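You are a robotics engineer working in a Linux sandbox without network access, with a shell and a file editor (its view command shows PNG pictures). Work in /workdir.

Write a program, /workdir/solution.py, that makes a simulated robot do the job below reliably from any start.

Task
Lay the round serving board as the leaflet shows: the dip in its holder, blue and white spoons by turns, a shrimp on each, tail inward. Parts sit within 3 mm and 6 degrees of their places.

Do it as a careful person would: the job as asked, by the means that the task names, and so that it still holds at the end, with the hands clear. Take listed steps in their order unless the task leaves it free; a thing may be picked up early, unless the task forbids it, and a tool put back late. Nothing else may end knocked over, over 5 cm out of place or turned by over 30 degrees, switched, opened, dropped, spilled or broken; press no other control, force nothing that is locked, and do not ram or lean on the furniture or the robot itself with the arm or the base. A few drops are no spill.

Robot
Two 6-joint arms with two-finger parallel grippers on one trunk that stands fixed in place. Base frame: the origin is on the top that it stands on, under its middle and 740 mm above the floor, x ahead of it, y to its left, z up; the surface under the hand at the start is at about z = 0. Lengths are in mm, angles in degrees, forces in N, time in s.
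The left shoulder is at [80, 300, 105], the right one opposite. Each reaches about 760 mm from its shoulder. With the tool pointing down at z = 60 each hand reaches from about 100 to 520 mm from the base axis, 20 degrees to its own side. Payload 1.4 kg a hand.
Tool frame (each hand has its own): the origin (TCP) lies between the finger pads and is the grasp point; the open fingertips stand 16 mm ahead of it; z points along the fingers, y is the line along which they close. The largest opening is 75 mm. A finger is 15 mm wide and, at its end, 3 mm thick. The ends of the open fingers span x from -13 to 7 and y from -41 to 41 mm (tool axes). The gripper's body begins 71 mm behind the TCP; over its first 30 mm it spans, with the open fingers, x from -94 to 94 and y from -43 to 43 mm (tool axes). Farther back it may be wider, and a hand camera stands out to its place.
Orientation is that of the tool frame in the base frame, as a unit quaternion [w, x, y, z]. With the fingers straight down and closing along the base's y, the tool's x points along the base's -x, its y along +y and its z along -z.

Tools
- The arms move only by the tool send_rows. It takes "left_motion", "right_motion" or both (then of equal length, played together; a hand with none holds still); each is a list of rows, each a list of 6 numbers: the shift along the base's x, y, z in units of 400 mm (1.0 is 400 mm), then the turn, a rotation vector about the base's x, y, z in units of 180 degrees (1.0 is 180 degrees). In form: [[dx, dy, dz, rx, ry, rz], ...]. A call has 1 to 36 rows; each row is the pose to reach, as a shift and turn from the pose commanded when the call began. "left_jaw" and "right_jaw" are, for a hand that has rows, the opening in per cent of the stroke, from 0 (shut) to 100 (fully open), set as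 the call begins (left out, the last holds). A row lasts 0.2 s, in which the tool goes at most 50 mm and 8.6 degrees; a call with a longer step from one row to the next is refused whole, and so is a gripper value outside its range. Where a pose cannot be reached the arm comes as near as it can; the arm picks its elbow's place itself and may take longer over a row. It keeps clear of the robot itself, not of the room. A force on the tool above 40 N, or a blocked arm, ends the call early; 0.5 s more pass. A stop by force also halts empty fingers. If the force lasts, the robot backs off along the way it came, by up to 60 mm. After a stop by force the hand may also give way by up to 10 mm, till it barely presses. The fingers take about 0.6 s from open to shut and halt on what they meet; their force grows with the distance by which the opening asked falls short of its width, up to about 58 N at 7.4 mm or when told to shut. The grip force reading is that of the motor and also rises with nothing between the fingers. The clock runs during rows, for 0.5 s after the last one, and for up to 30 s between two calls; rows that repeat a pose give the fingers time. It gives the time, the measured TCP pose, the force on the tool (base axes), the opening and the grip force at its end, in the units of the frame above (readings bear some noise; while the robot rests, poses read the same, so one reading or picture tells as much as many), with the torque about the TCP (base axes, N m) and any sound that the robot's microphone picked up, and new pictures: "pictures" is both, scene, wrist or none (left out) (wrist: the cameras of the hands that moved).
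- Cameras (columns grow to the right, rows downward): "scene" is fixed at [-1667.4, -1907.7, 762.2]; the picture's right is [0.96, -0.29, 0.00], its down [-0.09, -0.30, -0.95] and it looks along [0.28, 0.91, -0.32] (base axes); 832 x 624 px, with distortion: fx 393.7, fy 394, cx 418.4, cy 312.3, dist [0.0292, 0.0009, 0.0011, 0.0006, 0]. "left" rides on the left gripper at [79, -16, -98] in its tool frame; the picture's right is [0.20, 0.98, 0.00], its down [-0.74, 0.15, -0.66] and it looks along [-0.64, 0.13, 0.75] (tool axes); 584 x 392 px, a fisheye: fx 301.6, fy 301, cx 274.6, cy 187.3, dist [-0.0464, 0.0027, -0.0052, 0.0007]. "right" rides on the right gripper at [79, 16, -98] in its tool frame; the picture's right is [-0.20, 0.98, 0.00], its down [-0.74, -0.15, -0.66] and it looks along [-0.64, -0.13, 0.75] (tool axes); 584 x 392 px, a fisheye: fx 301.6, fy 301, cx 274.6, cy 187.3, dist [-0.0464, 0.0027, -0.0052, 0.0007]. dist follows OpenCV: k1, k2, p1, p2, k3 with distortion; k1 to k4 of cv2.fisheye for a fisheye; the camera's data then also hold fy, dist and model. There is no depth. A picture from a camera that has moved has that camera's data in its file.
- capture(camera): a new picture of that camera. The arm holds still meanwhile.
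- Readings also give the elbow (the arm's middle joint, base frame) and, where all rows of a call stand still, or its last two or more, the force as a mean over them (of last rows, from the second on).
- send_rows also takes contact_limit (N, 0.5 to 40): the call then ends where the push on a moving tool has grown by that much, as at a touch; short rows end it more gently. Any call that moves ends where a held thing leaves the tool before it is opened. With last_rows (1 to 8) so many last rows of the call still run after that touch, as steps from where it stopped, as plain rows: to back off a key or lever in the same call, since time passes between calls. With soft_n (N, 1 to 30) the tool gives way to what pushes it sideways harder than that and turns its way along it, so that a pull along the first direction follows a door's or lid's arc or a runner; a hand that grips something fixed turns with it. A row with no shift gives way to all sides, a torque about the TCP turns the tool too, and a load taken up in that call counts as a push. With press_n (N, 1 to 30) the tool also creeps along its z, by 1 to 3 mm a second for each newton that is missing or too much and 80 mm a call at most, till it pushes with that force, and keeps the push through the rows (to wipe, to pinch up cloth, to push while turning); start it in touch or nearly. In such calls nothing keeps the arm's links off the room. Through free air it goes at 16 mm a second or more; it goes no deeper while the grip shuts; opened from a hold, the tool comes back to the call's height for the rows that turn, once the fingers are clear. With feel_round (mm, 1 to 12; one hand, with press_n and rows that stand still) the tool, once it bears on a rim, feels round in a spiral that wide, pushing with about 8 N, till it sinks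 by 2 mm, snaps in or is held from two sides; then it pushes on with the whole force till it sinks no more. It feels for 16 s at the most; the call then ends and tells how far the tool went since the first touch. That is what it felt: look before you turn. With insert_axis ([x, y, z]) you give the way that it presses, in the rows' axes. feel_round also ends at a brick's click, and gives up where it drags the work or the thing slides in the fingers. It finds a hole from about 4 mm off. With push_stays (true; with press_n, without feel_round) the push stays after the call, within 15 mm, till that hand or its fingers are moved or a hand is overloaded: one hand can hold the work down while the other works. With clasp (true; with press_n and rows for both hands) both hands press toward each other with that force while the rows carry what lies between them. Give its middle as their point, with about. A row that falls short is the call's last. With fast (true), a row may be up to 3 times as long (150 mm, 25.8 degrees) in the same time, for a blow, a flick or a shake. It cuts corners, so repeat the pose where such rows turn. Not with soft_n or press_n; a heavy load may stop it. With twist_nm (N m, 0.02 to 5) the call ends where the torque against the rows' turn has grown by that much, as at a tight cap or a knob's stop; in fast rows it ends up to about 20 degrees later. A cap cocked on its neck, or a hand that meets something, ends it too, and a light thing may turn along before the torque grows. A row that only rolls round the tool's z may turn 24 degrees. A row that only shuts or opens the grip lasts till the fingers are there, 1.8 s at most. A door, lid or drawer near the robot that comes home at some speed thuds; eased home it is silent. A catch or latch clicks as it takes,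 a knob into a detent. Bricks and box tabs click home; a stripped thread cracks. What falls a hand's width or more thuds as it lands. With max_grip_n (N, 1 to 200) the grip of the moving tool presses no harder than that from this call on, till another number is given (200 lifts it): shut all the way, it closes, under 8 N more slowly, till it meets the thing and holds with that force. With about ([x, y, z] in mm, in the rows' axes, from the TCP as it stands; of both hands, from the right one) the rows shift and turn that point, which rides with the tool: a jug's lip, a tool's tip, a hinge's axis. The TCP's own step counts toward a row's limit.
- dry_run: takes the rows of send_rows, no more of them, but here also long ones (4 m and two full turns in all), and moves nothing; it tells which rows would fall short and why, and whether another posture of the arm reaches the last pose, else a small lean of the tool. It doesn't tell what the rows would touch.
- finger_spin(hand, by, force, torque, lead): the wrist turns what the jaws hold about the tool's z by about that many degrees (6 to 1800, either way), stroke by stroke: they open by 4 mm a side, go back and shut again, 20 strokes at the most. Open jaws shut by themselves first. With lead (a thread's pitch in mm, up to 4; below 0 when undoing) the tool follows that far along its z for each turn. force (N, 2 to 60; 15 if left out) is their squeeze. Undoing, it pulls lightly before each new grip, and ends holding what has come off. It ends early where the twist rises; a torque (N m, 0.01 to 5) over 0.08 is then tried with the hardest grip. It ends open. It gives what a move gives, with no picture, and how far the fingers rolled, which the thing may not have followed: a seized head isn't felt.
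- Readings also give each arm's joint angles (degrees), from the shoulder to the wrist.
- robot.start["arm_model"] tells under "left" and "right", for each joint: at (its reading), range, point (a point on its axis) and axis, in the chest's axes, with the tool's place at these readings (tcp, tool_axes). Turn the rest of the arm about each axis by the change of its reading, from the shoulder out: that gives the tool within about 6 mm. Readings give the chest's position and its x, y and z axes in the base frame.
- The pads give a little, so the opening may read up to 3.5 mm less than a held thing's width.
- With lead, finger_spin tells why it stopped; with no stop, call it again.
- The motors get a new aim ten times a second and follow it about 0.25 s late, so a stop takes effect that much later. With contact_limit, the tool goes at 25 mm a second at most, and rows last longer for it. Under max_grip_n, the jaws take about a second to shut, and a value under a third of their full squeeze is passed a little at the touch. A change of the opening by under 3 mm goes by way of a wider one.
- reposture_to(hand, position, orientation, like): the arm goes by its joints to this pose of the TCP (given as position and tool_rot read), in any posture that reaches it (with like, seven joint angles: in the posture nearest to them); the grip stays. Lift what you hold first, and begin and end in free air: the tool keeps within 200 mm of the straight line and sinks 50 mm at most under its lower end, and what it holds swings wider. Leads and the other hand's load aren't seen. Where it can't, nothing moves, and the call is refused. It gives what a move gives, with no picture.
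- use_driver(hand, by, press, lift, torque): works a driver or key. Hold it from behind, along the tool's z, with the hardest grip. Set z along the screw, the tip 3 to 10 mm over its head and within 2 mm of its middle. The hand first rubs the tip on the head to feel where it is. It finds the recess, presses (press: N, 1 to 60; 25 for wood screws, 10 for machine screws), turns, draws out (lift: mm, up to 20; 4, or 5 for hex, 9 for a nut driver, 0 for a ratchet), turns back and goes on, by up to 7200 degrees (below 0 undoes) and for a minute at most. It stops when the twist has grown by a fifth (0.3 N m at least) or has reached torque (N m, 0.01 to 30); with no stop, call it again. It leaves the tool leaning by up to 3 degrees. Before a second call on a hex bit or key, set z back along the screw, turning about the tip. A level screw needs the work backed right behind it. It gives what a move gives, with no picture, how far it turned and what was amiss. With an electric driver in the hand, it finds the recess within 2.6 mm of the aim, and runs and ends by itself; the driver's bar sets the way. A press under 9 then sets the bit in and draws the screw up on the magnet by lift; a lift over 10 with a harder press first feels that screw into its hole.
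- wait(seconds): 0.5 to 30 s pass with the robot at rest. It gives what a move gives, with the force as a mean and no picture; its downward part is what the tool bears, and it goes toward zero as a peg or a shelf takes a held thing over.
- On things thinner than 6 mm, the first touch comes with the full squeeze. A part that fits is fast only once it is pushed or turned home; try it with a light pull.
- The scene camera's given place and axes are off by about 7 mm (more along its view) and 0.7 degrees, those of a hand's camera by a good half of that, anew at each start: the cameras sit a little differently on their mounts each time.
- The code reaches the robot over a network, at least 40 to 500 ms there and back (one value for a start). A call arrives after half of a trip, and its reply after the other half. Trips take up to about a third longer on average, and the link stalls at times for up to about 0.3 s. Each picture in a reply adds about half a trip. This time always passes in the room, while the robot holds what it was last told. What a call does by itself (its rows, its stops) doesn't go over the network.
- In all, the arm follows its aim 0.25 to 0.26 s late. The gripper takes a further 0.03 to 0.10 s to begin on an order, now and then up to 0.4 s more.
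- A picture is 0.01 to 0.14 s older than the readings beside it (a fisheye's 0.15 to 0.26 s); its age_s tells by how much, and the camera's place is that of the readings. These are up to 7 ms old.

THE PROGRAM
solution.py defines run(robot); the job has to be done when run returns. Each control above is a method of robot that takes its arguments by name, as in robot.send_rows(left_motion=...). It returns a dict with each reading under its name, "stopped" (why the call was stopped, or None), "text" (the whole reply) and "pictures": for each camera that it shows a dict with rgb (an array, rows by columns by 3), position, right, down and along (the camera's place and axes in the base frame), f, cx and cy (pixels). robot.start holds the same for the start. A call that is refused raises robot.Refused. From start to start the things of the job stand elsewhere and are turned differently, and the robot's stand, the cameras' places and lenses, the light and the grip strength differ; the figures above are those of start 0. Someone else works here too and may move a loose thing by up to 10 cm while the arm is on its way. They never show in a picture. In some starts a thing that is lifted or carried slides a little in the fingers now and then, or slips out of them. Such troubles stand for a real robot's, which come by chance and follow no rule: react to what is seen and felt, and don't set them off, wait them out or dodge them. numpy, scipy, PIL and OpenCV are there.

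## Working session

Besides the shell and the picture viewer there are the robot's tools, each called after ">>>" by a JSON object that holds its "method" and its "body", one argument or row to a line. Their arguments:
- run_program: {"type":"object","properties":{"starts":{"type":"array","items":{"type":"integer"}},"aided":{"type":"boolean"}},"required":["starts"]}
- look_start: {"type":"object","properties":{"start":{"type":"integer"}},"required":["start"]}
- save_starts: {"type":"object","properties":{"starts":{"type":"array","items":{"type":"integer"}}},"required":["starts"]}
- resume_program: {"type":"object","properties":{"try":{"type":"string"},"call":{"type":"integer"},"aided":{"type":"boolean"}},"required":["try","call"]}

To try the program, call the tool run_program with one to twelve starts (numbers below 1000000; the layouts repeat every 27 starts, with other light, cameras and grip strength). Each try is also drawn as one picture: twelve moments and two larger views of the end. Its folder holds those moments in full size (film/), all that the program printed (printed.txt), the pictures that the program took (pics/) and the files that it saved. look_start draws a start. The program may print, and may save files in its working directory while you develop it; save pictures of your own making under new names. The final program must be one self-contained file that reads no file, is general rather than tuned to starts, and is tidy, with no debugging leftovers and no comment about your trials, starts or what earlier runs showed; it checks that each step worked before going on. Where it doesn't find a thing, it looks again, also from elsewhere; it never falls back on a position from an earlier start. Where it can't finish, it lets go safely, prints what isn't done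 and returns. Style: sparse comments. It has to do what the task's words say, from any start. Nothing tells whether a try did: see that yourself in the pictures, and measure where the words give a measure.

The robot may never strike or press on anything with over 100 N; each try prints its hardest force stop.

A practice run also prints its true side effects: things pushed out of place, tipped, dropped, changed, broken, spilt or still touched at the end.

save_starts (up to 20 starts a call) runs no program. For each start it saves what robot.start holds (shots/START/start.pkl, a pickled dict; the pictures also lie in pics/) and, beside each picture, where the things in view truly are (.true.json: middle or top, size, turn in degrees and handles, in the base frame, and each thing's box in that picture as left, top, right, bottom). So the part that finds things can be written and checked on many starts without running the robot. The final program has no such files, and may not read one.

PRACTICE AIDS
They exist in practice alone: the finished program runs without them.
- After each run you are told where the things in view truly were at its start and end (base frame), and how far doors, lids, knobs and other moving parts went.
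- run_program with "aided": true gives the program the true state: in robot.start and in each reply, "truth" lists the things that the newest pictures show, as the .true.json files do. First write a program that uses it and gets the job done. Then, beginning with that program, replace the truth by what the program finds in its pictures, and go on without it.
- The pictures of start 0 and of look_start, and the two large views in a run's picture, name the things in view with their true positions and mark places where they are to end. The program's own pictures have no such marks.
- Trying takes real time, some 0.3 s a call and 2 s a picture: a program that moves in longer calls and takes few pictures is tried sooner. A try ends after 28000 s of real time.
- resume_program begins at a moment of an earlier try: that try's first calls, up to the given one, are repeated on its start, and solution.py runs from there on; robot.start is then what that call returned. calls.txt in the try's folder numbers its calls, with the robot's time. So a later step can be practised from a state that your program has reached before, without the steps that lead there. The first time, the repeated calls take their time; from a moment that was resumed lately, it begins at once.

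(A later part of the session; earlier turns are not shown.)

```bash
cd /workdir; cat src/10_geometry.py src/40_shapes.py src/60_plan.py
```

```text
"""Lays the round serving board: holder, dip, blue spoons, white spoons, shrimps.

The arms first look over the table and calibrate themselves on what they see. Each part is then
found by its outline, carried level, measured in the fingers, set down and checked.
Lengths are in mm, angles in degrees; a pose is a 4 x 4 matrix.
"""
import contextlib
import copy
import functools
import itertools

import cv2
import numpy as np
from scipy.ndimage import gaussian_filter1d
from scipy.optimize import least_squares, linear_sum_assignment
from scipy.spatial import ConvexHull, cKDTree
from scipy.spatial.transform import Rotation

norm = np.linalg.norm
inv = np.linalg.inv
RANDOM = np.random.default_rng(0)


class Trouble(Exception):
    """A step did not work out."""


class Astray(Trouble):
    """A thing is not where it was taken to be."""


# Geometry

def turn(axis, angle):
    a = np.radians(angle)
    i, j = (axis + 1) % 3, (axis + 2) % 3
    pose = np.tile(np.eye(4), np.shape(a) + (1, 1))
    pose[..., i, i] = pose[..., j, j] = np.cos(a)
    pose[..., j, i] = np.sin(a)
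    pose[..., i, j] = -np.sin(a)
    return pose


def shift(x=0.0, y=0.0, z=0.0):
    pose = np.tile(np.eye(4), np.broadcast(x, y, z).shape + (1, 1))
    pose[..., 0, 3], pose[..., 1, 3], pose[..., 2, 3] = x, y, z
    return pose


def frame(rotation, position):
    pose = shift(*position)
    pose[:3, :3] = rotation.as_matrix()
    return pose


def apply(pose, points):
    return np.asarray(points) @ np.swapaxes(pose[..., :3, :3], -1, -2) + pose[..., None, :3, 3]


def nudge(pose, step):
    """The pose shifted by step[:3] and turned about its own origin by step[3:], in outer axes."""
    moved = pose.copy()
    moved[:3, :3] = cv2.Rodrigues(np.radians(np.asarray(step[3:], float)))[0] @ pose[:3, :3]
    moved[:3, 3] += step[:3]
    return moved


def between(a, b):
    """The step that nudges pose a to pose b."""
    spin = Rotation.from_matrix(b[:3, :3] @ a[:3, :3].T).as_rotvec(degrees=True)
    return np.r_[b[:3, 3] - a[:3, 3], spin]


def wrap(angle, period=360):
    return (angle + period / 2) % period - period / 2


def bearing(y, x):
    return np.degrees(np.arctan2(y, x))


def yaw_of(pose):
    return bearing(pose[..., 1, 0], pose[..., 0, 0])


def tilt_of(pose):
    return np.degrees(np.arccos(np.clip(pose[..., 2, 2], -1, 1)))


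def roll_of(pose):
    return bearing(pose[2, 1], pose[2, 2])


def level(pose, height):
    return shift(*pose[:2, 3], height) @ turn(2, yaw_of(pose))


def unit(v):
    return v / (norm(v, axis=-1, keepdims=True) + 1e-12)


def apart(a, b):
    return norm(a[:2, 3] - b[:2, 3])


# The things: convex pieces, each with the colour that it shows at its outline

BOARD_RADIUS, BOARD_TOP, SEAT_RING, SEAT_FLOOR = 135.0, 23.0, 98.0, 17.0


def ring(a, b, z, count=36):
    t = np.linspace(0, 2 * np.pi, count, endpoint=False)
    return np.stack([a * np.cos(t), b * np.sin(t), np.full(count, z)], 1)


def lathe(profile, stretch=1.0, count=36):
    return np.vstack([ring(stretch * r, r, z, count) for r, z in profile])


def roll_shape(sections):
    return np.vstack([ring(r, .93 * r, x, 20)[:, [2, 0, 1]] + (0, 0, z) for x, r, z in sections])


def corners(*axes):
    return np.array(list(itertools.product(*axes)), float)


def spoon_shape(colour):
    bowl = np.vstack([ring(*size) for size in (
        (33, 21.9, 19.5), (33.2, 22, 18.3), (31.1, 20.2, 10.8), (27.6, 17.5, 6.8), (22, 13.2, 0))])
    handle = [corners([x], [-y, y], [z - 2.1, z]) for x, y, z in (
        (31, 7.7, 17.7), (42, 6.9, 24.9), (52, 6.7, 30.3), (62, 7.3, 33),
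        (72, 8.2, 34), (81, 8.2, 32.9), (84.8, 3.2, 33.2))]
    return [(colour, bowl)] + [(colour, np.vstack(pair)) for pair in zip(handle, handle[1:])]


def shrimp_shape():
    body = roll_shape([(-22, 11.1, 0), (-16, 13.5, 0), (16, 13.3, 0), (22, 10.8, 0)])
    neck = roll_shape([(-21, 7.9, -.4), (-35, 3.5, 6.9)])
    fin = np.array([(x, y, 6.7 - .49 * (x + 35) + z) for z in (-.8, .8) for x, y in (
        (-34, 0), (-35, 3.1), (-41, 7.8), (-46.1, 8.9), (-49.2, 6), (-47.7, 0))])
    return [("crust", body), ("flesh", neck), ("tail", fin), ("tail", fin * (1, -1, 1))]


def finger_shape(opening):
    cuts = [np.vstack([corners([x0], [y, y0], [z]), corners([x1], [y, y1], [z])])
            for z, x0, x1, y, y0, y1 in (
                (13.05, -3.8, 3.8, 0, 2, 2), (12.05, -7.1, 6.3, 0, 2.6, 2.6),
                (-13.15, -28.7, 5.6, .7, 6.7, 7.4), (-55.15, -66.3, 6, 3.5, 22, 24.5),
                (-72, -100, 7, 3.5, 24, 27))]
    return [("black", (np.vstack(piece) + (0, opening / 2, 0)) * (1, side, 1))
            for side in (-1, 1) for piece in (cuts[:3], cuts[2:])]


def rim(a, b, z, poses=np.eye(4)):
    """Points on the edge of a hollow, and directions along it."""
    along = ring(-b, -a, 0) @ turn(2, 90)[:3, :3] @ np.swapaxes(poses[..., :3, :3], -1, -2)
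    return np.c_[apply(poses, ring(a, b, z)).reshape(-1, 3), along.reshape(-1, 3)]


RIMS = {
    "board": ("wood", np.vstack([rim(23.5, 23.5, BOARD_TOP),
                                 rim(23.35, 14.5, BOARD_TOP, turn(2, 60 * np.arange(6)) @ shift(SEAT_RING))])),
    "holder": ("lip", rim(25.5, 25.5, 27.8)),
    "dip": ("white", rim(21.65, 21.65, 41)),
}
SHAPES = {
    "board": [("wood", lathe([(134.7, BOARD_TOP - 1.15), (134.7, 0)], count=120))],
    "leaflet": [("white", np.vstack([corners([-6, 190], [-220, 220], [0]), corners([184], [-220, 220], [265])]))],
    "holder": [("copper", lathe([(28.7, 27.8), (28.1, 7)])), ("copper", lathe([(21, 7), (21, .8)]))],
    "dip": [("white", lathe([(24.3, 41), (24.1, 1.4)]))],
    "blue spoon": spoon_shape("blue"),
    "white spoon": spoon_shape("white"),
    "shrimp": shrimp_shape(),
}
PARTS = {"holder": 1, "dip": 1, "blue spoon": 3, "white spoon": 3, "shrimp": 6}
REST_HEIGHT = {"shrimp": 13.5}
ROUND = ("holder", "dip")


@functools.cache
def skin(kind):
    """Points that cover a thing's surface."""
    step = {"board": 7.0, "leaflet": 12.0}.get(kind, 4.0)
    cover = []
    for _, points in SHAPES[kind]:
        grid = corners(*(np.arange(lo, hi + step, step) for lo, hi in zip(points.min(0), points.max(0))))
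        faces = ConvexHull(points).equations
        depth = grid @ faces[:, :3].T + faces[:, 3]
        near = abs(depth.max(1)) <= step / 2
        cover += [points, (grid - depth.max(1)[:, None] * faces[depth.argmax(1), :3])[near]]
    return np.vstack(cover)


class Thing:
    def __init__(self, kind, pose, shape=None):
        self.kind, self.pose = kind, pose
        self.shape = shape or SHAPES[kind]
        self.points = np.vstack([points for _, points in self.shape])
        self.seat, self.riders, self.hidden_below = None, [], -np.inf

    def move(self, pose):
        for rider in self.riders:
            rider.pose = pose @ inv(self.pose) @ rider.pose
        self.pose = pose

    @property
    def middle(self):
        return apply(self.pose, [(self.points.min(0) + self.points.max(0)) / 2])[0]


# Room to move in

POLE = np.vstack([beads((0, 0, 0, 53), (0, 0, 36, 55), 4), beads((0, 0, 55, 48), (0, 0, 90, 36), 3),
                  beads((0, 0, 105, 20), (-150, 0, 555, 20), 30)])
FOOT = np.vstack([beads((0, 0, -105, 43), (0, 0, -60, 42), 5), beads((0, 0, -40, 38), (0, 0, 0, 38), 3)])
# The robot itself keeps a hand out of this zone round each foot.
GUARDED = np.vstack([beads((0, -72, -73, 46), (0, 72, -73, 46), 5), beads((0, 0, -60, 71), (0, 0, -3, 51), 3)])


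def gap(balls, others):
    (centres, radii), (other_centres, other_radii) = balls, others
    squares = ((centres**2).sum(-1)[..., None] + (other_centres**2).sum(-1)[..., None, :]
               - 2 * centres @ np.swapaxes(other_centres, -1, -2))
    return (np.sqrt(abs(squares)) - radii[:, None] - other_radii).min((-1, -2))


def joined(groups):
    return np.concatenate([g[0] for g in groups], -2), np.concatenate([g[1] for g in groups])


class Space:
    """What an arm has to keep clear of: things, clutter, the table and the robot."""

    def __init__(self, things, clutter, postures):
        # A spoon in its seat turns at the least touch, so it is given a wider berth.
        berths = [apply(t.pose @ shift(0, side, 3), skin(t.kind))
                  for t in things if "spoon" in t.kind and t.seat is not None for side in (-4, 4)]
        berths += [apply(t.pose, ring(138.5, 138.5, BOARD_TOP - 1, 300)) for t in things if t.kind == "board"]
        self.tree = cKDTree(np.vstack([apply(t.pose, skin(t.kind)) for t in things] + berths + [clutter]))
        self.postures = postures

    def room(self, arm, q, opening, load=None):
        """Clearance at these joint angles, negative also beyond the joints' range."""
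        within = joint_room(q) > 1.5
        room = joint_room(q) / 2 - 40
        if not within.any():
            return room
        upper, fore, wrist, hand = arm.balls(q[within], opening)
        as_read = apply(links(q[within])[3] @ TIP, hand_balls(opening, arm.sign)[:, :3]), hand[1]
        zones = np.vstack([GUARDED + (a.foot - arm.foot)[:, 3] for a in self.postures])
        guard = np.minimum(gap(as_read, (zones[:, :3], zones[:, 3])), gap(hand, upper) - 9)
        if load is not None:
            hand = joined([hand, (apply(arm.tool(q[within]), load), np.full(len(load), 2.0))])
        moving = joined([fore, wrist, hand])
        fixed = [(POLE[:, :3], POLE[:, 3])] + [(apply(a.foot, FOOT[:, :3]), FOOT[:, 3]) for a in self.postures]
        for other, posture in self.postures.items():
            if other is not arm:
                fixed += [(c[::2], r[::2] + 12) for c, r in other.balls(posture, STROKE)]
        things = self.tree.query(moving[0], distance_upper_bound=80)[0]
        body = np.min([gap(moving, joined(fixed)), gap(hand, upper), guard], 0)
        room[within] = np.minimum((np.minimum(things, moving[0][..., 2]) - moving[1]).min(-1), 1.5 * body - 4)
        return np.minimum(room, 38)

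    def route(self, arm, goal, load=None):
        """A dense joint path to the goal. With a load, the tool turns only about the vertical."""
        ends = np.array([arm.aim, goal])
        a, b = (to_polar(inv(arm.foot) @ tool) for tool in arm.tool(ends))
        spare = self.room(arm, ends, arm.opening, load) - 1

        def through(knots):
            legs = map(np.linspace, [a, *knots], [*knots, b], (10, 18, 18, 10))
            return arm.solve(arm.foot @ from_polar(np.vstack(list(legs))))

        def lack(path, plenty=26):
            away = abs(np.nan_to_num(path)[:, None] - ends).max(2)
            wanted = np.minimum((spare + 1.5 * away).min(1), plenty)
            return np.maximum(wanted - self.room(arm, path, arm.opening, load), 0)

        def trials():
            for radius, rise in itertools.product((None, 300, 240, 380, 190), (None, 0, 30, 60)):
                knots = np.linspace(a, b, 3)
                knots[:, 1] = radius or knots[:, 1]
                knots[:, 2] = knots[:, 2] if rise is None else knots[:, 2].max() + rise
                yield knots
            scale = np.array([20, 40, 30, 25, 10, 6]) * (np.arange(6) < (6 if load is None else 4))
            for _ in range(400):
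                yield best + RANDOM.normal(0, scale, (3, 6)) * (RANDOM.random((3, 6)) < .35)

        if load is None and not lack(np.linspace(*ends, 40)).any():
            return np.linspace(*ends, 40)
        best, least = None, np.inf
        for knots in trials():
            amiss = norm(lack(through(knots)))
            if amiss < least:
                best, least = knots, amiss
            if least < 2:
                break
        if lack(through(best), 14).max() > 6:
            raise Trouble(f"the {arm.side} arm has no clear way")
        return through(best)


# Grasps

WIDTH = {"holder": 56.5, "dip": 48.0, "blue spoon": 44.0, "white spoon": 44.0, "shrimp": 26.5}
# Height of the gripped spot on the part, and how far the fingers reach past it.
BITE = {"holder": (24, 14), "dip": (38, 8), "blue spoon": (18, 9), "white spoon": (18, 9), "shrimp": (0, 3.5)}
# How deep a part sinks into what bears it.
DEPTH = {"holder": 6, "dip": 17, "blue spoon": 6, "white spoon": 6, "shrimp": 0}
FINGERTIP = 13.0
HOVER = 60.0


def parked(arm):
    return np.array([90.0 * arm.sign, 8, -12, 83, 0, 0])


def gape(kind, askew=False):
    return min(WIDTH[kind] + (14 if kind == "shrimp" else 20) + 30 * askew, 70 if askew else STROKE)


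@functools.cache
def grasps(kind, askew=False):
    """Tool poses in the part's frame, and what each costs. Those askew only serve to fetch it."""
    height, past = BITE[kind]
    flips, leans = ((0,) if kind in ROUND else (0, 180)), ((-14, 0, 14) if kind == "shrimp" else (0,))
    if askew:
        flips, leans, past = np.add.outer(flips, (-55, -42, -28, -14, 0, 14, 28, 42, 55)).ravel(), (-9, 0, 9), past - 2
    pitches = np.arange(-40, 25 if kind == "shrimp" else 41, 8 if askew or kind in ROUND else 4)
    flip, lean, pitch = corners(flips, leans, pitches).T
    poses = shift(z=height) @ turn(2, flip) @ turn(0, lean) @ turn(1, pitch) @ DOWN @ shift(2, 0, past - FINGERTIP)
    return poses, ((pitch - 6) / 24)**2 + (lean / 12)**2 + (wrap(flip, 180) / 20)**2


def upright(part):
    """The pose that a grip goes by: a shrimp is taken from above even where it has rolled over."""
    return part.pose @ turn(0, -roll_of(part.pose) * (part.kind == "shrimp"))


def lean_of(grip):
    """By how much the tool leans sideways on the part."""
    return bearing(grip[..., 1, 2], -grip[..., 2, 2])


def raised(arm, tool, rise=HOVER):
    """Poses above the given ones: out from under a shoulder, drawn in where the arm is too short."""
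    inward = (arm.foot[:3, 3] - tool[..., :3, 3]) * (1, 1, 0)
    dodge = np.clip(165 - norm(inward, axis=-1, keepdims=True), 0, 35) * (rise > 30)
    best = None
    for back in (40, 25, 12, -dodge):
        pose = shift(*np.moveaxis((back * unit(inward) + (0, 0, HOVER)) * rise / HOVER, -1, 0)) @ tool
        q = arm.solve(pose)
        within = (joint_room(q) > 3) & (q[..., 2] > -54)
        best = pose if best is None else np.where(within[..., None, None], pose, best)
    return best


def lift(arm, depth=0):
    tool = arm.tool()
    arm.glide(raised(arm, tool, max(depth, 6) + 8), raised(arm, tool))


def effort(space, arm, tools, opening, depth):
    """What it costs to stand at these tool poses and to come down on them; inf if it can't be done."""
    shape, tools = tools.shape[:-2], tools.reshape(-1, 4, 4)
    cost = np.full(len(tools), np.inf)
    q = arm.solve(tools)
    plumb = arm.solve(shift(z=max(depth, 6) + 8) @ tools)
    at = np.flatnonzero((joint_room(q) > 3) & (joint_room(plumb) > 1.5))
    room = space.room(arm, q[at], opening)
    at, room = at[room > 1.5], room[room > 1.5]
    above = arm.solve(raised(arm, tools[at]))
    for part in (.2, .4, .6, 1):
        room = np.minimum(room, space.room(arm, q[at] + part * (above - q[at]), opening))
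    stops = np.minimum(joint_room(q[at]), joint_room(above))
    cost[at] = np.where(room > 1.5, 4 / np.maximum(room, 1) + 4 / np.maximum(stops, 1), np.inf)
    snagged = sum(np.exp(-(norm(q[at] - snag, axis=1) / 20)**2) for snag in arm.snags)
    stretched = np.maximum(-38 - q[at, 2], 0) / 9
    cost[at] += np.where(snagged > 2.2, np.inf, 3 * snagged + stretched**2)
    return cost.reshape(shape)


def stances(space, arm, kind, pose, grips, opening):
    """For each grip on a part at this pose: the cheapest tool pose, and its cost."""
    spins = turn(2, np.arange(0, 360, 15) if kind in ROUND else [0])
    tools = pose @ spins[:, None] @ grips
    cost = effort(space, arm, tools, opening, DEPTH[kind])
    return tools[cost.argmin(0), np.arange(len(grips))], cost.min(0)


def vantages(space, arm, place, distance, count):
    """Postures, as unlike as may be, from which the camera looks down on the place."""
    yaw, pitch, roll, right, down, far = RANDOM.uniform(
        (-115, -35, -25, -.4, -.42, .9), (115, 25, 25, .4, -.15, 1.6), (8000, 6)).T
    way = place - arm.foot[:3, 3]
    tools = turn(2, bearing(way[1], way[0]) + yaw) @ turn(1, pitch) @ turn(0, roll) @ DOWN
    cameras = tools @ arm.camera_mount()
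    rays = np.einsum("nij,nj->ni", cameras[:, :3, :3], unit(np.c_[right, down, np.ones(len(far))]))
    tools[:, :3, 3] = place - rays * distance * far[:, None] - cameras[:, :3, 3]
    q = arm.solve(tools)
    at = np.flatnonzero((joint_room(q) > 5) & (tools[:, 2, 3] > 110) & (rays[:, 2] < -.5))[:700]
    at = at[space.room(arm, q[at], STROKE) > 35]
    if not len(at):
        return []
    q, sharpness = q[at], rays[at, 2]**2 / far[at]**2
    poses = np.array([arm.tool(q, arm.cal + .01 * step) for step in np.eye(18, len(arm.cal), -1) * CAL_SPREAD])
    slopes = ((poses[1:] - poses[0])[..., :3, :] * (200, 200, 200, 1)).reshape(17, len(q), 12) / .01
    gains = np.einsum("ink,jnk,n->nij", slopes, slopes, sharpness)
    chosen, fresh = [], np.ones(len(q), bool)
    while len(chosen) < count and fresh.any():
        chosen.append((np.linalg.slogdet(np.eye(17) + gains[chosen].sum(0) + gains)[1] * fresh).argmax())
        fresh &= norm(q - q[chosen[-1]], axis=1) > 28
    tour, left = [arm.aim], list(q[chosen])
    while left:
        tour.append(left.pop(np.argmin([norm(posture - tour[-1]) for posture in left])))
    return tour[1:]
```

```bash
cd /workdir; cat src/50_vision.py
```

```text
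# Pictures

# Lower bounds, upper bounds and their softness, for log brightness, log red/green and
# log green/blue, all taken against the colour of the table.
COLOURS = {
    "table": ((-.9, -.08, -.1), (.35, .1, .12), (.2, .06, .06)),
    "black": ((-9, -.5, -.5), (-.25, .5, .5), (.2, .1, .1)),
    "wood": ((.12, .14, .2), (9, .48, .7), (.3, .1, .15)),
    "white": ((.2, -.12, -.15), (9, .2, .17), (.7, .1, .1)),
    "shaded": ((-1, -.15, -.2), (9, .36, .36), (.2, .1, .1)),
    "china": ((.48, -.12, -.15), (9, .16, .15), (.8, .1, .1)),
    "blue": ((-9, -9, -9), (9, .1, -.22), (.2, .1, .3)),
    "copper": ((-9, .42, 0), (9, 9, 9), (.2, .66, .1)),
    "lip": ((-9, -9, -9), (9, .72, 9), (.2, .6, .1)),
    "crust": ((-9, .22, .48), (9, .62, 9), (.2, .1, .4)),
    "sheen": ((.2, .2, .22), (9, .62, 9), (.2, .1, .1)),
    "flesh": ((-.9, .17, 0), (9, .6, .33), (.5, .1, .1)),
    "tail": ((-1.6, .56, 0), (9, 9, .85), (.2, .3, .1)),
    "red": ((-.2, .56, 0), (9, 9, .85), (.2, .3, .1)),
}


def tones(rgb):
    r, g, b = np.moveaxis(np.log(rgb + .08), -1, 0)
    return np.stack([(r + g) / 2 - .08, r - g, g - b], -1)


def likeness(tone, bounds):
    inside = np.minimum(tone - bounds[..., 0, :], bounds[..., 1, :] - tone) / bounds[..., 2, :]
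    return np.clip(inside.min(-1) + .5, 0, 1)


def sample(image, pixels):
    return cv2.remap(image, pixels.astype(np.float32), None, cv2.INTER_LINEAR)


class View:
    """A picture from an arm's camera. Its slack is what the joints were off when it was taken."""

    def __init__(self, arm, picture):
        self.arm, self.q, self.opening = arm, arm.q + arm.play, arm.opening
        self.rgb = cv2.GaussianBlur(picture["rgb"].astype(np.float32), (0, 0), .6)
        self.stated = np.r_[[picture[key] for key in ("f", "fy", "cx", "cy")], picture["dist"]]
        self.slack = np.zeros(6)
        self.free = np.ones(self.rgb.shape[:2], np.float32)
        self.update()
        self.slope = np.stack([between(self.pose, arm.tool(self.q, cal) @ arm.camera_mount(cal))
                               for cal in arm.cal + .01 * np.eye(17, len(arm.cal))], 1) / .01

    def update(self):
        self.tool = self.arm.tool(self.q + self.slack)
        self.pose = self.tool @ self.arm.camera_mount()
        self.eye = self.pose[:3, 3]
        f, excess, *rest = self.arm.cal[17:]
        true = self.stated + np.r_[f, f + excess, rest, 0, 0, 0]
        self.focal, self.centre, self.lens = true[:2], true[2:4], np.r_[true[:3:-1], 1]

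    def project(self, points):
        v = (points - self.eye) @ self.pose[:3, :3]
        across = np.hypot(v[..., 0], v[..., 1]) + 1e-9
        angle = np.minimum(np.arctan2(across, v[..., 2]), 1.6)
        scale = angle * np.polyval(self.lens, angle**2) / across
        return v[..., :2] * scale[..., None] * self.focal + self.centre

    def hit(self, pixels, height):
        """Where the rays through these pixels meet a level plane."""
        m = (pixels - self.centre) / self.focal
        angle = bent = norm(m, axis=-1, keepdims=True) + 1e-9
        for _ in range(6):
            angle = bent / np.polyval(self.lens, np.minimum(angle, 1.6)**2)
        ray = np.concatenate([m * np.sin(angle) / bent, np.cos(angle)], -1) @ self.pose[:3, :3].T
        return self.eye + ray * (height - self.eye[2]) / np.minimum(ray[..., 2:], -.02)

    def paint(self, image, thing, value):
        for _, points in thing.shape:
            pixels = self.project(apply(thing.pose, points))
            cv2.fillConvexPoly(image, cv2.convexHull(np.round(pixels).astype(np.int32)), value)

    def mask(self, balls=()):
        """Marks what the lens's edge, the own hand and these balls hide."""
        free = np.zeros(self.rgb.shape[:2], np.uint8)
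        cv2.circle(free, np.round(self.centre).astype(int), 300, 1, -1)
        body = [("black", corners([-60, 7], [y, y + 15], [-71, -95])) for y in range(-60, 60, 15)]
        self.paint(free, Thing("hand", self.tool, finger_shape(self.opening) + body), 0)
        for centres, radii in balls:
            ahead = unit(centres - self.eye) @ self.pose[:3, 2] > .3
            sizes = 1.15 * self.focal[0] * radii / norm(centres - self.eye, axis=1)
            for pixel, size in zip(self.project(centres[ahead]), sizes[ahead]):
                cv2.circle(free, np.round(pixel).astype(int), int(size), 0, -1)
        self.free = cv2.erode(free, np.ones((5, 5)), borderValue=0).astype(np.float32)

    def hide(self, thing):
        self.paint(self.free, thing, 0)
        self.free = cv2.erode(self.free, np.ones((3, 3)))

    def shows(self, thing):
        way = thing.middle - self.eye
        if norm(way) > 520 or -way[2] < .4 * norm(way) and norm(way) > 190:
            return False
        return sample(self.free, self.project(apply(thing.pose, thing.points))[None]).mean() > .1

    def clearness(self, place, size):
        """About 1 for an open, steep view of the place's surroundings from 300 mm."""
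        around = place * (1, 1, 0) + ring(size, size, 20) * np.linspace(0, 1, 4)[:, None, None]
        distance = max(norm(place - self.eye), 200)
        return sample(self.free, self.project(around)).mean()**3 * self.eye[2] * 300**2 / distance**3

    def sights(self, things, reach):
        """Sights of the things in view, of which the higher hide the lower."""
        sights, open_to = [], np.ones_like(self.free)
        for thing in sorted(filter(self.shows, things), key=lambda thing: -thing.middle[2]):
            sights.append(Sight(self, thing, reach, self.free * cv2.erode(open_to, np.ones((3, 3)))))
            self.paint(open_to, thing, 0)
        return sights

    def colour_map(self, colour):
        tone = tones(self.rgb / self.arm.grey)
        return likeness(tone, np.float32(COLOURS[colour])) * self.free


def outline(view, thing, count=110):
    """Points on the outline and inner rims: pixels, outward normals, colour bounds, which are inner."""
    points = apply(thing.pose, thing.points)
    ahead = unit(points.mean(0) - view.eye)
    right = unit(np.cross(view.pose[:3, 1], ahead))
    plane = np.stack([right, np.cross(ahead, right)])
    flat = view.focal[0] * (points - view.eye) @ plane.T / ((points - view.eye) @ ahead)[:, None]
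    hulls, begin = [], 0
    for _, piece in thing.shape:
        part = flat[begin:begin + len(piece)].astype(np.float32)
        hulls.append(begin + cv2.convexHull(part, returnPoints=False)[:, 0])
        begin += len(piece)
    sizes = [len(hull) for hull in hulls]
    a, b = np.concatenate(hulls), np.concatenate([np.roll(hull, -1) for hull in hulls])
    side = flat[b] - flat[a]
    out = unit(side[:, ::-1] * (1, -1))
    run = np.r_[0, np.cumsum(norm(side, axis=1) + 1e-9)]
    count = min(count * min(len(hulls), 1.5), run[-1] / 2)
    at = np.interp(np.arange(.5, count - .1) * run[-1] / count, run, np.arange(len(run)))
    k, part = at.astype(int), at[:, None] % 1
    beyond = (flat[a[k]] + part * side[k] + .7 * out[k]) @ out.T - (out * flat[a]).sum(1)
    bare = np.maximum.reduceat(beyond, np.cumsum([0] + sizes[:-1]), axis=1).min(1) > 0
    k, part = k[bare], part[bare]
    points = points[a[k]] * (1 - part) + points[b[k]] * part
    along = side[k] @ plane
    bounds = np.repeat([COLOURS[colour] for colour, _ in thing.shape], sizes, 0)[k]
    outer = len(points)
    if thing.kind in RIMS:
        colour, rims = RIMS[thing.kind]
        points = np.vstack([points, apply(thing.pose, rims[:, :3])])
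        along = np.vstack([along, rims[:, 3:] @ thing.pose[:3, :3].T])
        bounds = np.vstack([bounds, np.broadcast_to(COLOURS[colour], (len(rims), 3, 3))])
    pixels = view.project(points)
    normals = unit((view.project(points + .1 * unit(along)) - pixels)[:, ::-1] * (1, -1))
    keep = points[:, 2] > thing.hidden_below
    if thing.shape is SHAPES["board"]:
        # Its lower edge lies in its own shadow.
        keep = apply(inv(thing.pose), points)[:, 2] > BOARD_TOP - 3
    return points[keep], pixels[keep], normals[keep], bounds[keep], np.flatnonzero(keep) >= outer


# How far outlines stray from the shapes, and the distance from the camera within which the hand casts its shade.
SWELL, ROUGHNESS = .6, {"board": .05, "shrimp": .6}
SHADE = 190


class Sight:
    """The edges that a view shows within reach (pixels) of a thing's outline."""

    def __init__(self, view, thing, reach, free):
        self.view, self.thing = view, thing
        points, pixels, normals, bounds, inner = outline(view, thing)
        self.share = self.quality = self.count = 0
        if not len(points):
            return
        steps = np.arange(-reach - 4, reach + 4.1, .5)
        strips = pixels[:, None] + normals[:, None] * steps[:, None]
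        rgb = sample(view.rgb, strips) / view.arm.grey
        free = sample(free, strips) > .99
        tone = tones(rgb)
        like = gaussian_filter1d(likeness(tone, bounds[:, None]), 1.2, axis=1)
        fall = like[:, 3:-13] - like[:, 13:-3]
        if thing.shape[0][0] == "white" and norm(thing.middle - view.eye) < SHADE:
            # Under the hand, white may be darker than what lies behind it.
            within, beyond = (gaussian_filter1d(tone, 1.2, axis=1)[:, k:k - 16] for k in (4, 12))
            step = np.minimum(1.6 * norm(within - beyond, axis=2), .5)
            fall = np.maximum(fall, likeness(within, np.array(COLOURS["shaded"])) * step)
        if thing.kind == "shrimp" and thing.pose[2, 3] < 25 and norm(thing.middle - view.eye) < SHADE:
            # Seen at a flat angle, the crust may shine pale.
            like = gaussian_filter1d(likeness(tone, np.array(COLOURS["sheen"])), 1.2, axis=1)
            fall = np.maximum(fall, .4 * (like[:, 3:-13] - like[:, 13:-3]))
        fall *= free[:, 4:-12] & free[:, 12:-4]
        change = norm(gaussian_filter1d(rgb, 1.2, axis=1, order=1), axis=2)
        peak = (change[:, 8:-8] >= change[:, 7:-9]) & (change[:, 8:-8] > change[:, 9:-7])
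        score = np.where(peak & (fall > .22), fall * np.sqrt(change[:, 8:-8]), 0)
        j = score.argmax(1) + 8
        before, top, after = (change[np.arange(len(j)), j + d] for d in (-1, 0, 1))
        offset = steps[j] + .25 * (before - after) / np.minimum(before - 2 * top + after, -1e-9)
        middle = len(steps) // 2
        seen = free[:, middle - 4:middle + 5].all(1)
        found = seen & (score.max(1) > 0)
        pixels_per_mm = view.focal[0] / norm(points - view.eye, axis=1)
        noise = np.hypot(.3, ROUGHNESS.get(thing.kind, .25) * pixels_per_mm)
        telling = ~inner | (thing.kind == "board")
        self.share, self.count = seen[telling].sum() / max(telling.sum(), 1), found.sum()
        self.quality = (found & (abs(offset) < 1 + 1.5 * noise))[telling].sum() / max(seen[telling].sum(), 12)
        wall = ((view.project(points - (0, 0, 2.5)) - pixels) * normals).sum(1) * inner * (thing.kind != "holder")
        noise = norm([noise, np.maximum(wall, 0), .1 / (top + .01)], axis=0)
        self.points = apply(inv(thing.pose), points[found])
        self.normals, self.noise = normals[found], np.hypot(noise[found], (reach - 2) / 3)
        self.edges = (pixels + normals * offset[:, None])[found]

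    def equations(self, origin):
        """Weighted misses, and their slopes for a nudge about the origin and for the calibration."""
        view, points = self.view, apply(self.thing.pose, self.points)
        probes = view.project(points + .01 * np.eye(4, 3, -1)[:, None])
        miss = ((probes - self.edges) * self.normals).sum(-1)
        push, miss = (miss[1:] - miss[0]).T / .01, miss[0]
        by_thing, by_eye = (np.c_[push, np.radians(np.cross(points - o, push))] for o in (origin, view.eye))
        ray = (probes[0] - view.centre) / view.focal
        wider = (ray * self.normals).sum(1)
        by_lens = np.c_[wider, ray[:, 1] * self.normals[:, 1], self.normals, wider * (ray**2).sum(1) * view.focal[0]]
        independent = min(1, (100 if self.thing.kind == "board" else 25) / self.count)
        weight = np.sqrt(independent / (self.noise**2 + .5 * miss**2))
        rows = weight[:, None] * np.c_[miss, by_thing, -by_eye @ view.slope, by_lens]
        if self.thing.kind in PARTS:
            # Light and blur swell or shrink an outline as a whole; that says little of distance.
            swell = SWELL * weight
            rows -= np.outer(unit(swell), unit(swell) @ rows) * (1 - 1 / np.hypot(1, norm(swell)))
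        return rows[:, 0], rows[:, 1:7], rows[:, 7:]


SLACK = np.array([.12, .08, .08, .12, .12, .12])
RIGID = np.full(6, 1e-3)


def spread(thing, across, height, tilt, yaw):
    """How far a thing's pose may be off: along, across and up, and turned about these."""
    roll = tilt * (4 if thing.kind == "shrimp" else 1)
    return np.array([across, across, height, roll, tilt, .01 if thing.kind in ROUND else yaw])


def lying(thing):
    return spread(thing, 30, 2 if thing.kind == "shrimp" else .05, .05, 30)


def adjust(views, spreads, reaches=(6, 3, 2), arms=(), slack=SLACK):
    """Fits things ({thing: spread of its pose}), views and the arms' calibration to the edges."""
    sigma = {**spreads, **{view: slack for view in views}, **{arm: CAL_SPREAD for arm in arms}}
    ends = np.cumsum([len(s) for s in sigma.values()])
    index = {key: np.arange(end - len(sigma[key]), end) for key, end in zip(sigma, ends)}
    prior = np.concatenate(list(sigma.values()))**-2.0
    x = np.concatenate([np.zeros(6 * len(spreads))] + [view.slack for view in views]
                       + [arm.cal - CAL_MEAN for arm in arms])
    guess = {thing: thing.pose for thing in spreads}
    axes = {thing: np.kron(np.eye(2), turn(2, yaw_of(thing.pose))[:3, :3]) for thing in spreads}
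    carrier = {rider: thing for thing in spreads for rider in thing.riders} | {thing: thing for thing in spreads}
    for reach in reaches:
        sights = [sight for view in views for sight in view.sights(carrier, reach)]
        for _ in range(2):
            normal, pull = np.diag(prior), prior * x
            for sight in sights:
                if sight.count < 10 or reach < 3 and sight.quality < .3:
                    continue
                view, thing = sight.view, carrier[sight.thing]
                miss, by_thing, by_cal = sight.equations(thing.pose[:3, 3])
                at = np.r_[index[thing], index[view], index.get(view.arm, [])].astype(int)
                slope = np.c_[by_thing @ axes[thing], by_cal[:, :6], by_cal][:, :len(at)]
                normal[np.ix_(at, at)] += slope.T @ slope
                pull[at] += slope.T @ miss
            x = x - np.linalg.solve(normal, pull)
            for thing in spreads:
                thing.move(nudge(guess[thing], axes[thing] @ x[index[thing]]))
            for arm in arms:
                arm.cal = CAL_MEAN + x[index[arm]]
            for view in views:
                view.slack = x[index[view]]
                view.update()
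    return sights


def track(views, thing, home, spread, reaches=(8, 4, 2)):
    """Fits a resting thing to views from one descent, and puts it where the newest sees it."""
    view = views[-1]
    thing.move(home)
    sights = adjust(views[:-1][:2] + [view], {thing: spread}, reaches)
    thing.move(view.arm.tool(view.q) @ inv(view.tool) @ thing.pose)
    return [sight for sight in sights if sight.view is view]


def align(view, thing, evidence, reach, step=2):
    """Slides the thing, level, to where its outline best parts its colours from others."""
    _, pixels, normals, bounds, inner = outline(view, thing, 40)
    if thing.kind in PARTS:
        pixels, normals, bounds = pixels[~inner], normals[~inner], bounds[~inner]
    grid = np.arange(-reach, reach + 1, step)
    moves = corners(grid, grid, [0])[:, None, :2]
    score = np.zeros(len(moves))
    for colour, image in evidence.items():
        own = (bounds == COLOURS[colour]).all((1, 2))
        if own.any():
            within, beyond = (sample(image, moves + pixels[own] + d * normals[own]) for d in (-3, 3))
            score += (within * (sample(view.free, moves + pixels[own] + 3 * normals[own]) - beyond)).sum(1)
    middle = thing.middle
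    spot = view.hit(view.project(middle) + moves[score.argmax(), 0], middle[2])
    thing.pose = shift(*(spot - middle)) @ thing.pose
    return score.max() / max(len(pixels), 1)


def evidence_for(view, kind):
    return {colour: cv2.GaussianBlur(view.colour_map(colour), (0, 0), 1.2)
            for colour in {colour for colour, _ in SHAPES[kind]}}


CELL = 4.0


def cells(x0, x1, y0, y1):
    return np.stack(np.meshgrid(np.arange(x0, x1, CELL), np.arange(y0, y1, CELL), [0.0], indexing="ij"), -1)[:, :, 0]


TABLE = cells(-160, 720, -1020, 1020)


def top_view(views, area, colour, height):
    """How much the views show this colour over the cells: on average, and at the most."""
    total, weights, most = np.zeros((3,) + area.shape[:2])
    for view in views:
        way = area + (0, 0, height) - view.eye
        near = (norm(way, axis=2) < 560) & (-way[..., 2] > .33 * norm(way, axis=2))
        pixels = np.full(area.shape[:2] + (2,), -9.0)
        pixels[near] = view.project(view.eye + way[near])
        near &= sample(view.free, pixels) > .99
        like = likeness(tones(sample(view.rgb, pixels)[near] / view.arm.grey), np.array(COLOURS[colour]))
        weight = -way[near, 2] * (300 / norm(way[near], axis=1))**3 / 300
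        total[near] += weight * like
        weights[near] += weight
        most[near] = np.maximum(most[near], like)
    return total / (weights + .02), most


# The colour by which a thing is first noticed, the height where it shows and half its width.
PATCHES = {
    "board": ("wood", 23, 120), "holder": ("copper", 22, 28), "dip": ("red", 36, 18),
    "blue spoon": ("blue", 16, 24), "white spoon": ("china", 16, 24), "shrimp": ("crust", 16, 16),
}


def patches(views, area, kind):
    """Places where the thing's colour stands out, the clearest first."""
    colour, height, size = PATCHES[kind]
    mean, _ = top_view(views, area, colour, height)
    inner, outer = (cv2.GaussianBlur(mean, (0, 0), f * size / CELL) for f in (.5, 1.3))
    contrast = inner - outer
    peaks = (contrast >= cv2.dilate(contrast, np.ones((9, 9)))) & (contrast > .08)
    return area[peaks][np.argsort(-contrast[peaks])]


def agreement(sights, *things):
    """How well the outlines of these things were found, over all views that show them."""
    sights = [sight for sight in sights if sight.thing in things]
    weights = [s.share**2 * (250 / norm(s.view.eye - s.thing.middle))**2 for s in sights]
    return np.dot(weights, [s.quality for s in sights]) / (sum(weights) + .05)


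def try_out(views, thing, spread, reaches=(6, 3, 2)):
    """Fits one thing, leaving the views as they are. Returns its agreement."""
    return agreement(adjust([copy.copy(view) for view in views], {thing: spread}, reaches), thing, *thing.riders)


def turn_over(views, shrimp):
    """Tries a shrimp on each of its ten flat sides, both ways round. Returns the best agreement."""
    known, fits = shrimp.pose, []
    for heading, roll in itertools.product((0, 180), range(-144, 181, 36)):
        shrimp.pose = known @ turn(0, -roll_of(known)) @ turn(2, heading) @ turn(0, roll)
        odd = abs(roll) / 2400 + .03 * (norm(between(known, shrimp.pose)[3:]) > 20)
        fits.append((try_out(views, shrimp, spread(shrimp, 8, 2, 1, 8), (8, 4, 2)), odd, shrimp.pose))
    score, _, shrimp.pose = max(fits, key=lambda fit: fit[0] - fit[1])
    return score


def recognise(views, kind, place):
    """The best fit of a part of this kind near the place, and its agreement."""
    views = sorted(views, key=lambda view: -view.clearness(place, 2 * PATCHES[kind][2]))[:6]
    evidence = evidence_for(views[0], kind)
    trials = [Thing(kind, shift(*place) @ shift(z=REST_HEIGHT.get(kind, 0)) @ turn(2, heading))
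              for heading in ([0] if kind in ROUND else range(0, 360, 15))]
    reach = 2 * int(2600 / max(norm(place - views[0].eye), 150))
    scores = np.array([align(views[0], trial, evidence, reach) for trial in trials])
    scores[(scores < np.roll(scores, 1)) | (scores < np.roll(scores, -1))] = 0
    trials = [trials[k] for k in np.argsort(-scores)[:3] if scores[k] > max(.1, .6 * scores.max())]
    best, most = None, 0
    # On the table a part is taken to lie flat, unless it fits much better leaning.
    for rise, trial in itertools.product((-6, 6) if place[2] else (None, 0, 12), trials):
        if rise is not None and most > .75:
            break
        thing = copy.copy(trial)
        ray = views[0].eye - thing.middle
        thing.pose = shift(*ray / ray[2] * (rise or 0)) @ thing.pose
        align(views[0], thing, evidence, 6, 1)
        try_out(views[:1], thing, lying(thing), (8, 4))
        if rise is None:
            score = try_out(views, thing, lying(thing))
        else:
            score = try_out(views, thing, spread(thing, 30, 10, 12, 30), (12, 8, 5, 3, 2)) - .1
            score *= apply(thing.pose, thing.points)[:, 2].min() > -6
        if score > most:
            best, most = thing, score
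        if kind == "shrimp" and .4 < score < .86 and views[0].clearness(place, 30) > .7:
            thing = copy.copy(thing)
            turn_over(views[:3], thing)
            score = try_out(views, thing, spread(thing, 8, 2, 1, 8)) - (.08 if rise is None else .14)
            if score > most:
                best, most = thing, score
    return best, most


def board_in(view, guesses):
    """The board's pose as this view alone shows it, or None."""
    evidence = evidence_for(view, "board")
    board = max((Thing("board", pose) for pose in guesses), key=lambda b: align(view, b, evidence, 48, 3))
    sights = adjust([view], {board: np.array([30, 30, 30, 4, 4, 10])}, (12, 8, 5, 3, 2), slack=RIGID)
    return board.pose if sights and sights[0].quality > .7 and sights[0].share > .35 else None


def spot_board(views):
    for place in patches(views, TABLE, "board")[:6]:
        for view in sorted(views, key=lambda view: -view.clearness(place, BOARD_RADIUS))[:3]:
            pose = board_in(view, shift(*place) @ turn(2, np.arange(0, 60, 6)))
            if pose is not None:
                return shift(*pose[:2, 3]) @ turn(2, yaw_of(pose))
    return None


def find_leaflets(bare, views):
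    """Leaflets, from their long, straight front edges on the table."""
    white = cv2.GaussianBlur(top_view(views, TABLE, "white", 0)[0], (0, 0), .8)
    before, behind = np.roll(white, 1, 0), np.roll(white, -1, 0)
    edge = np.sqrt(np.clip((behind - np.maximum(before, .25)) / .25, 0, 1.3)) * (np.roll(bare, 3, 0) > .5)
    window, headings, scores = cells(-80, 81, -260, 261), np.arange(-12, 13), []
    for heading in headings:
        x, y, _ = np.moveaxis(window @ turn(2, heading)[:3, :3], -1, 0)
        line = np.maximum(1 - abs(x) / CELL, 0) * CELL / 420
        scores.append(cv2.filter2D(edge - bare * (edge < .4), -1, line * (abs(y) < 210))
                      - cv2.filter2D(edge, -1, line * (abs(y) > 210)))
    best, leaflets = np.max(scores, 0) * (abs(TABLE[..., 0] - 480) < 200), []
    while best.max() > .25:
        at = np.unravel_index(best.argmax(), best.shape)
        leaflets.append(Thing("leaflet", shift(*TABLE[at]) @ turn(2, headings[np.argmax(scores, 0)[at]])))
        leaflets[-1].score = best.max()
        best[norm((TABLE - TABLE[at]) * (1.5, 1, 1), axis=2) < 420] = 0
    return leaflets
```

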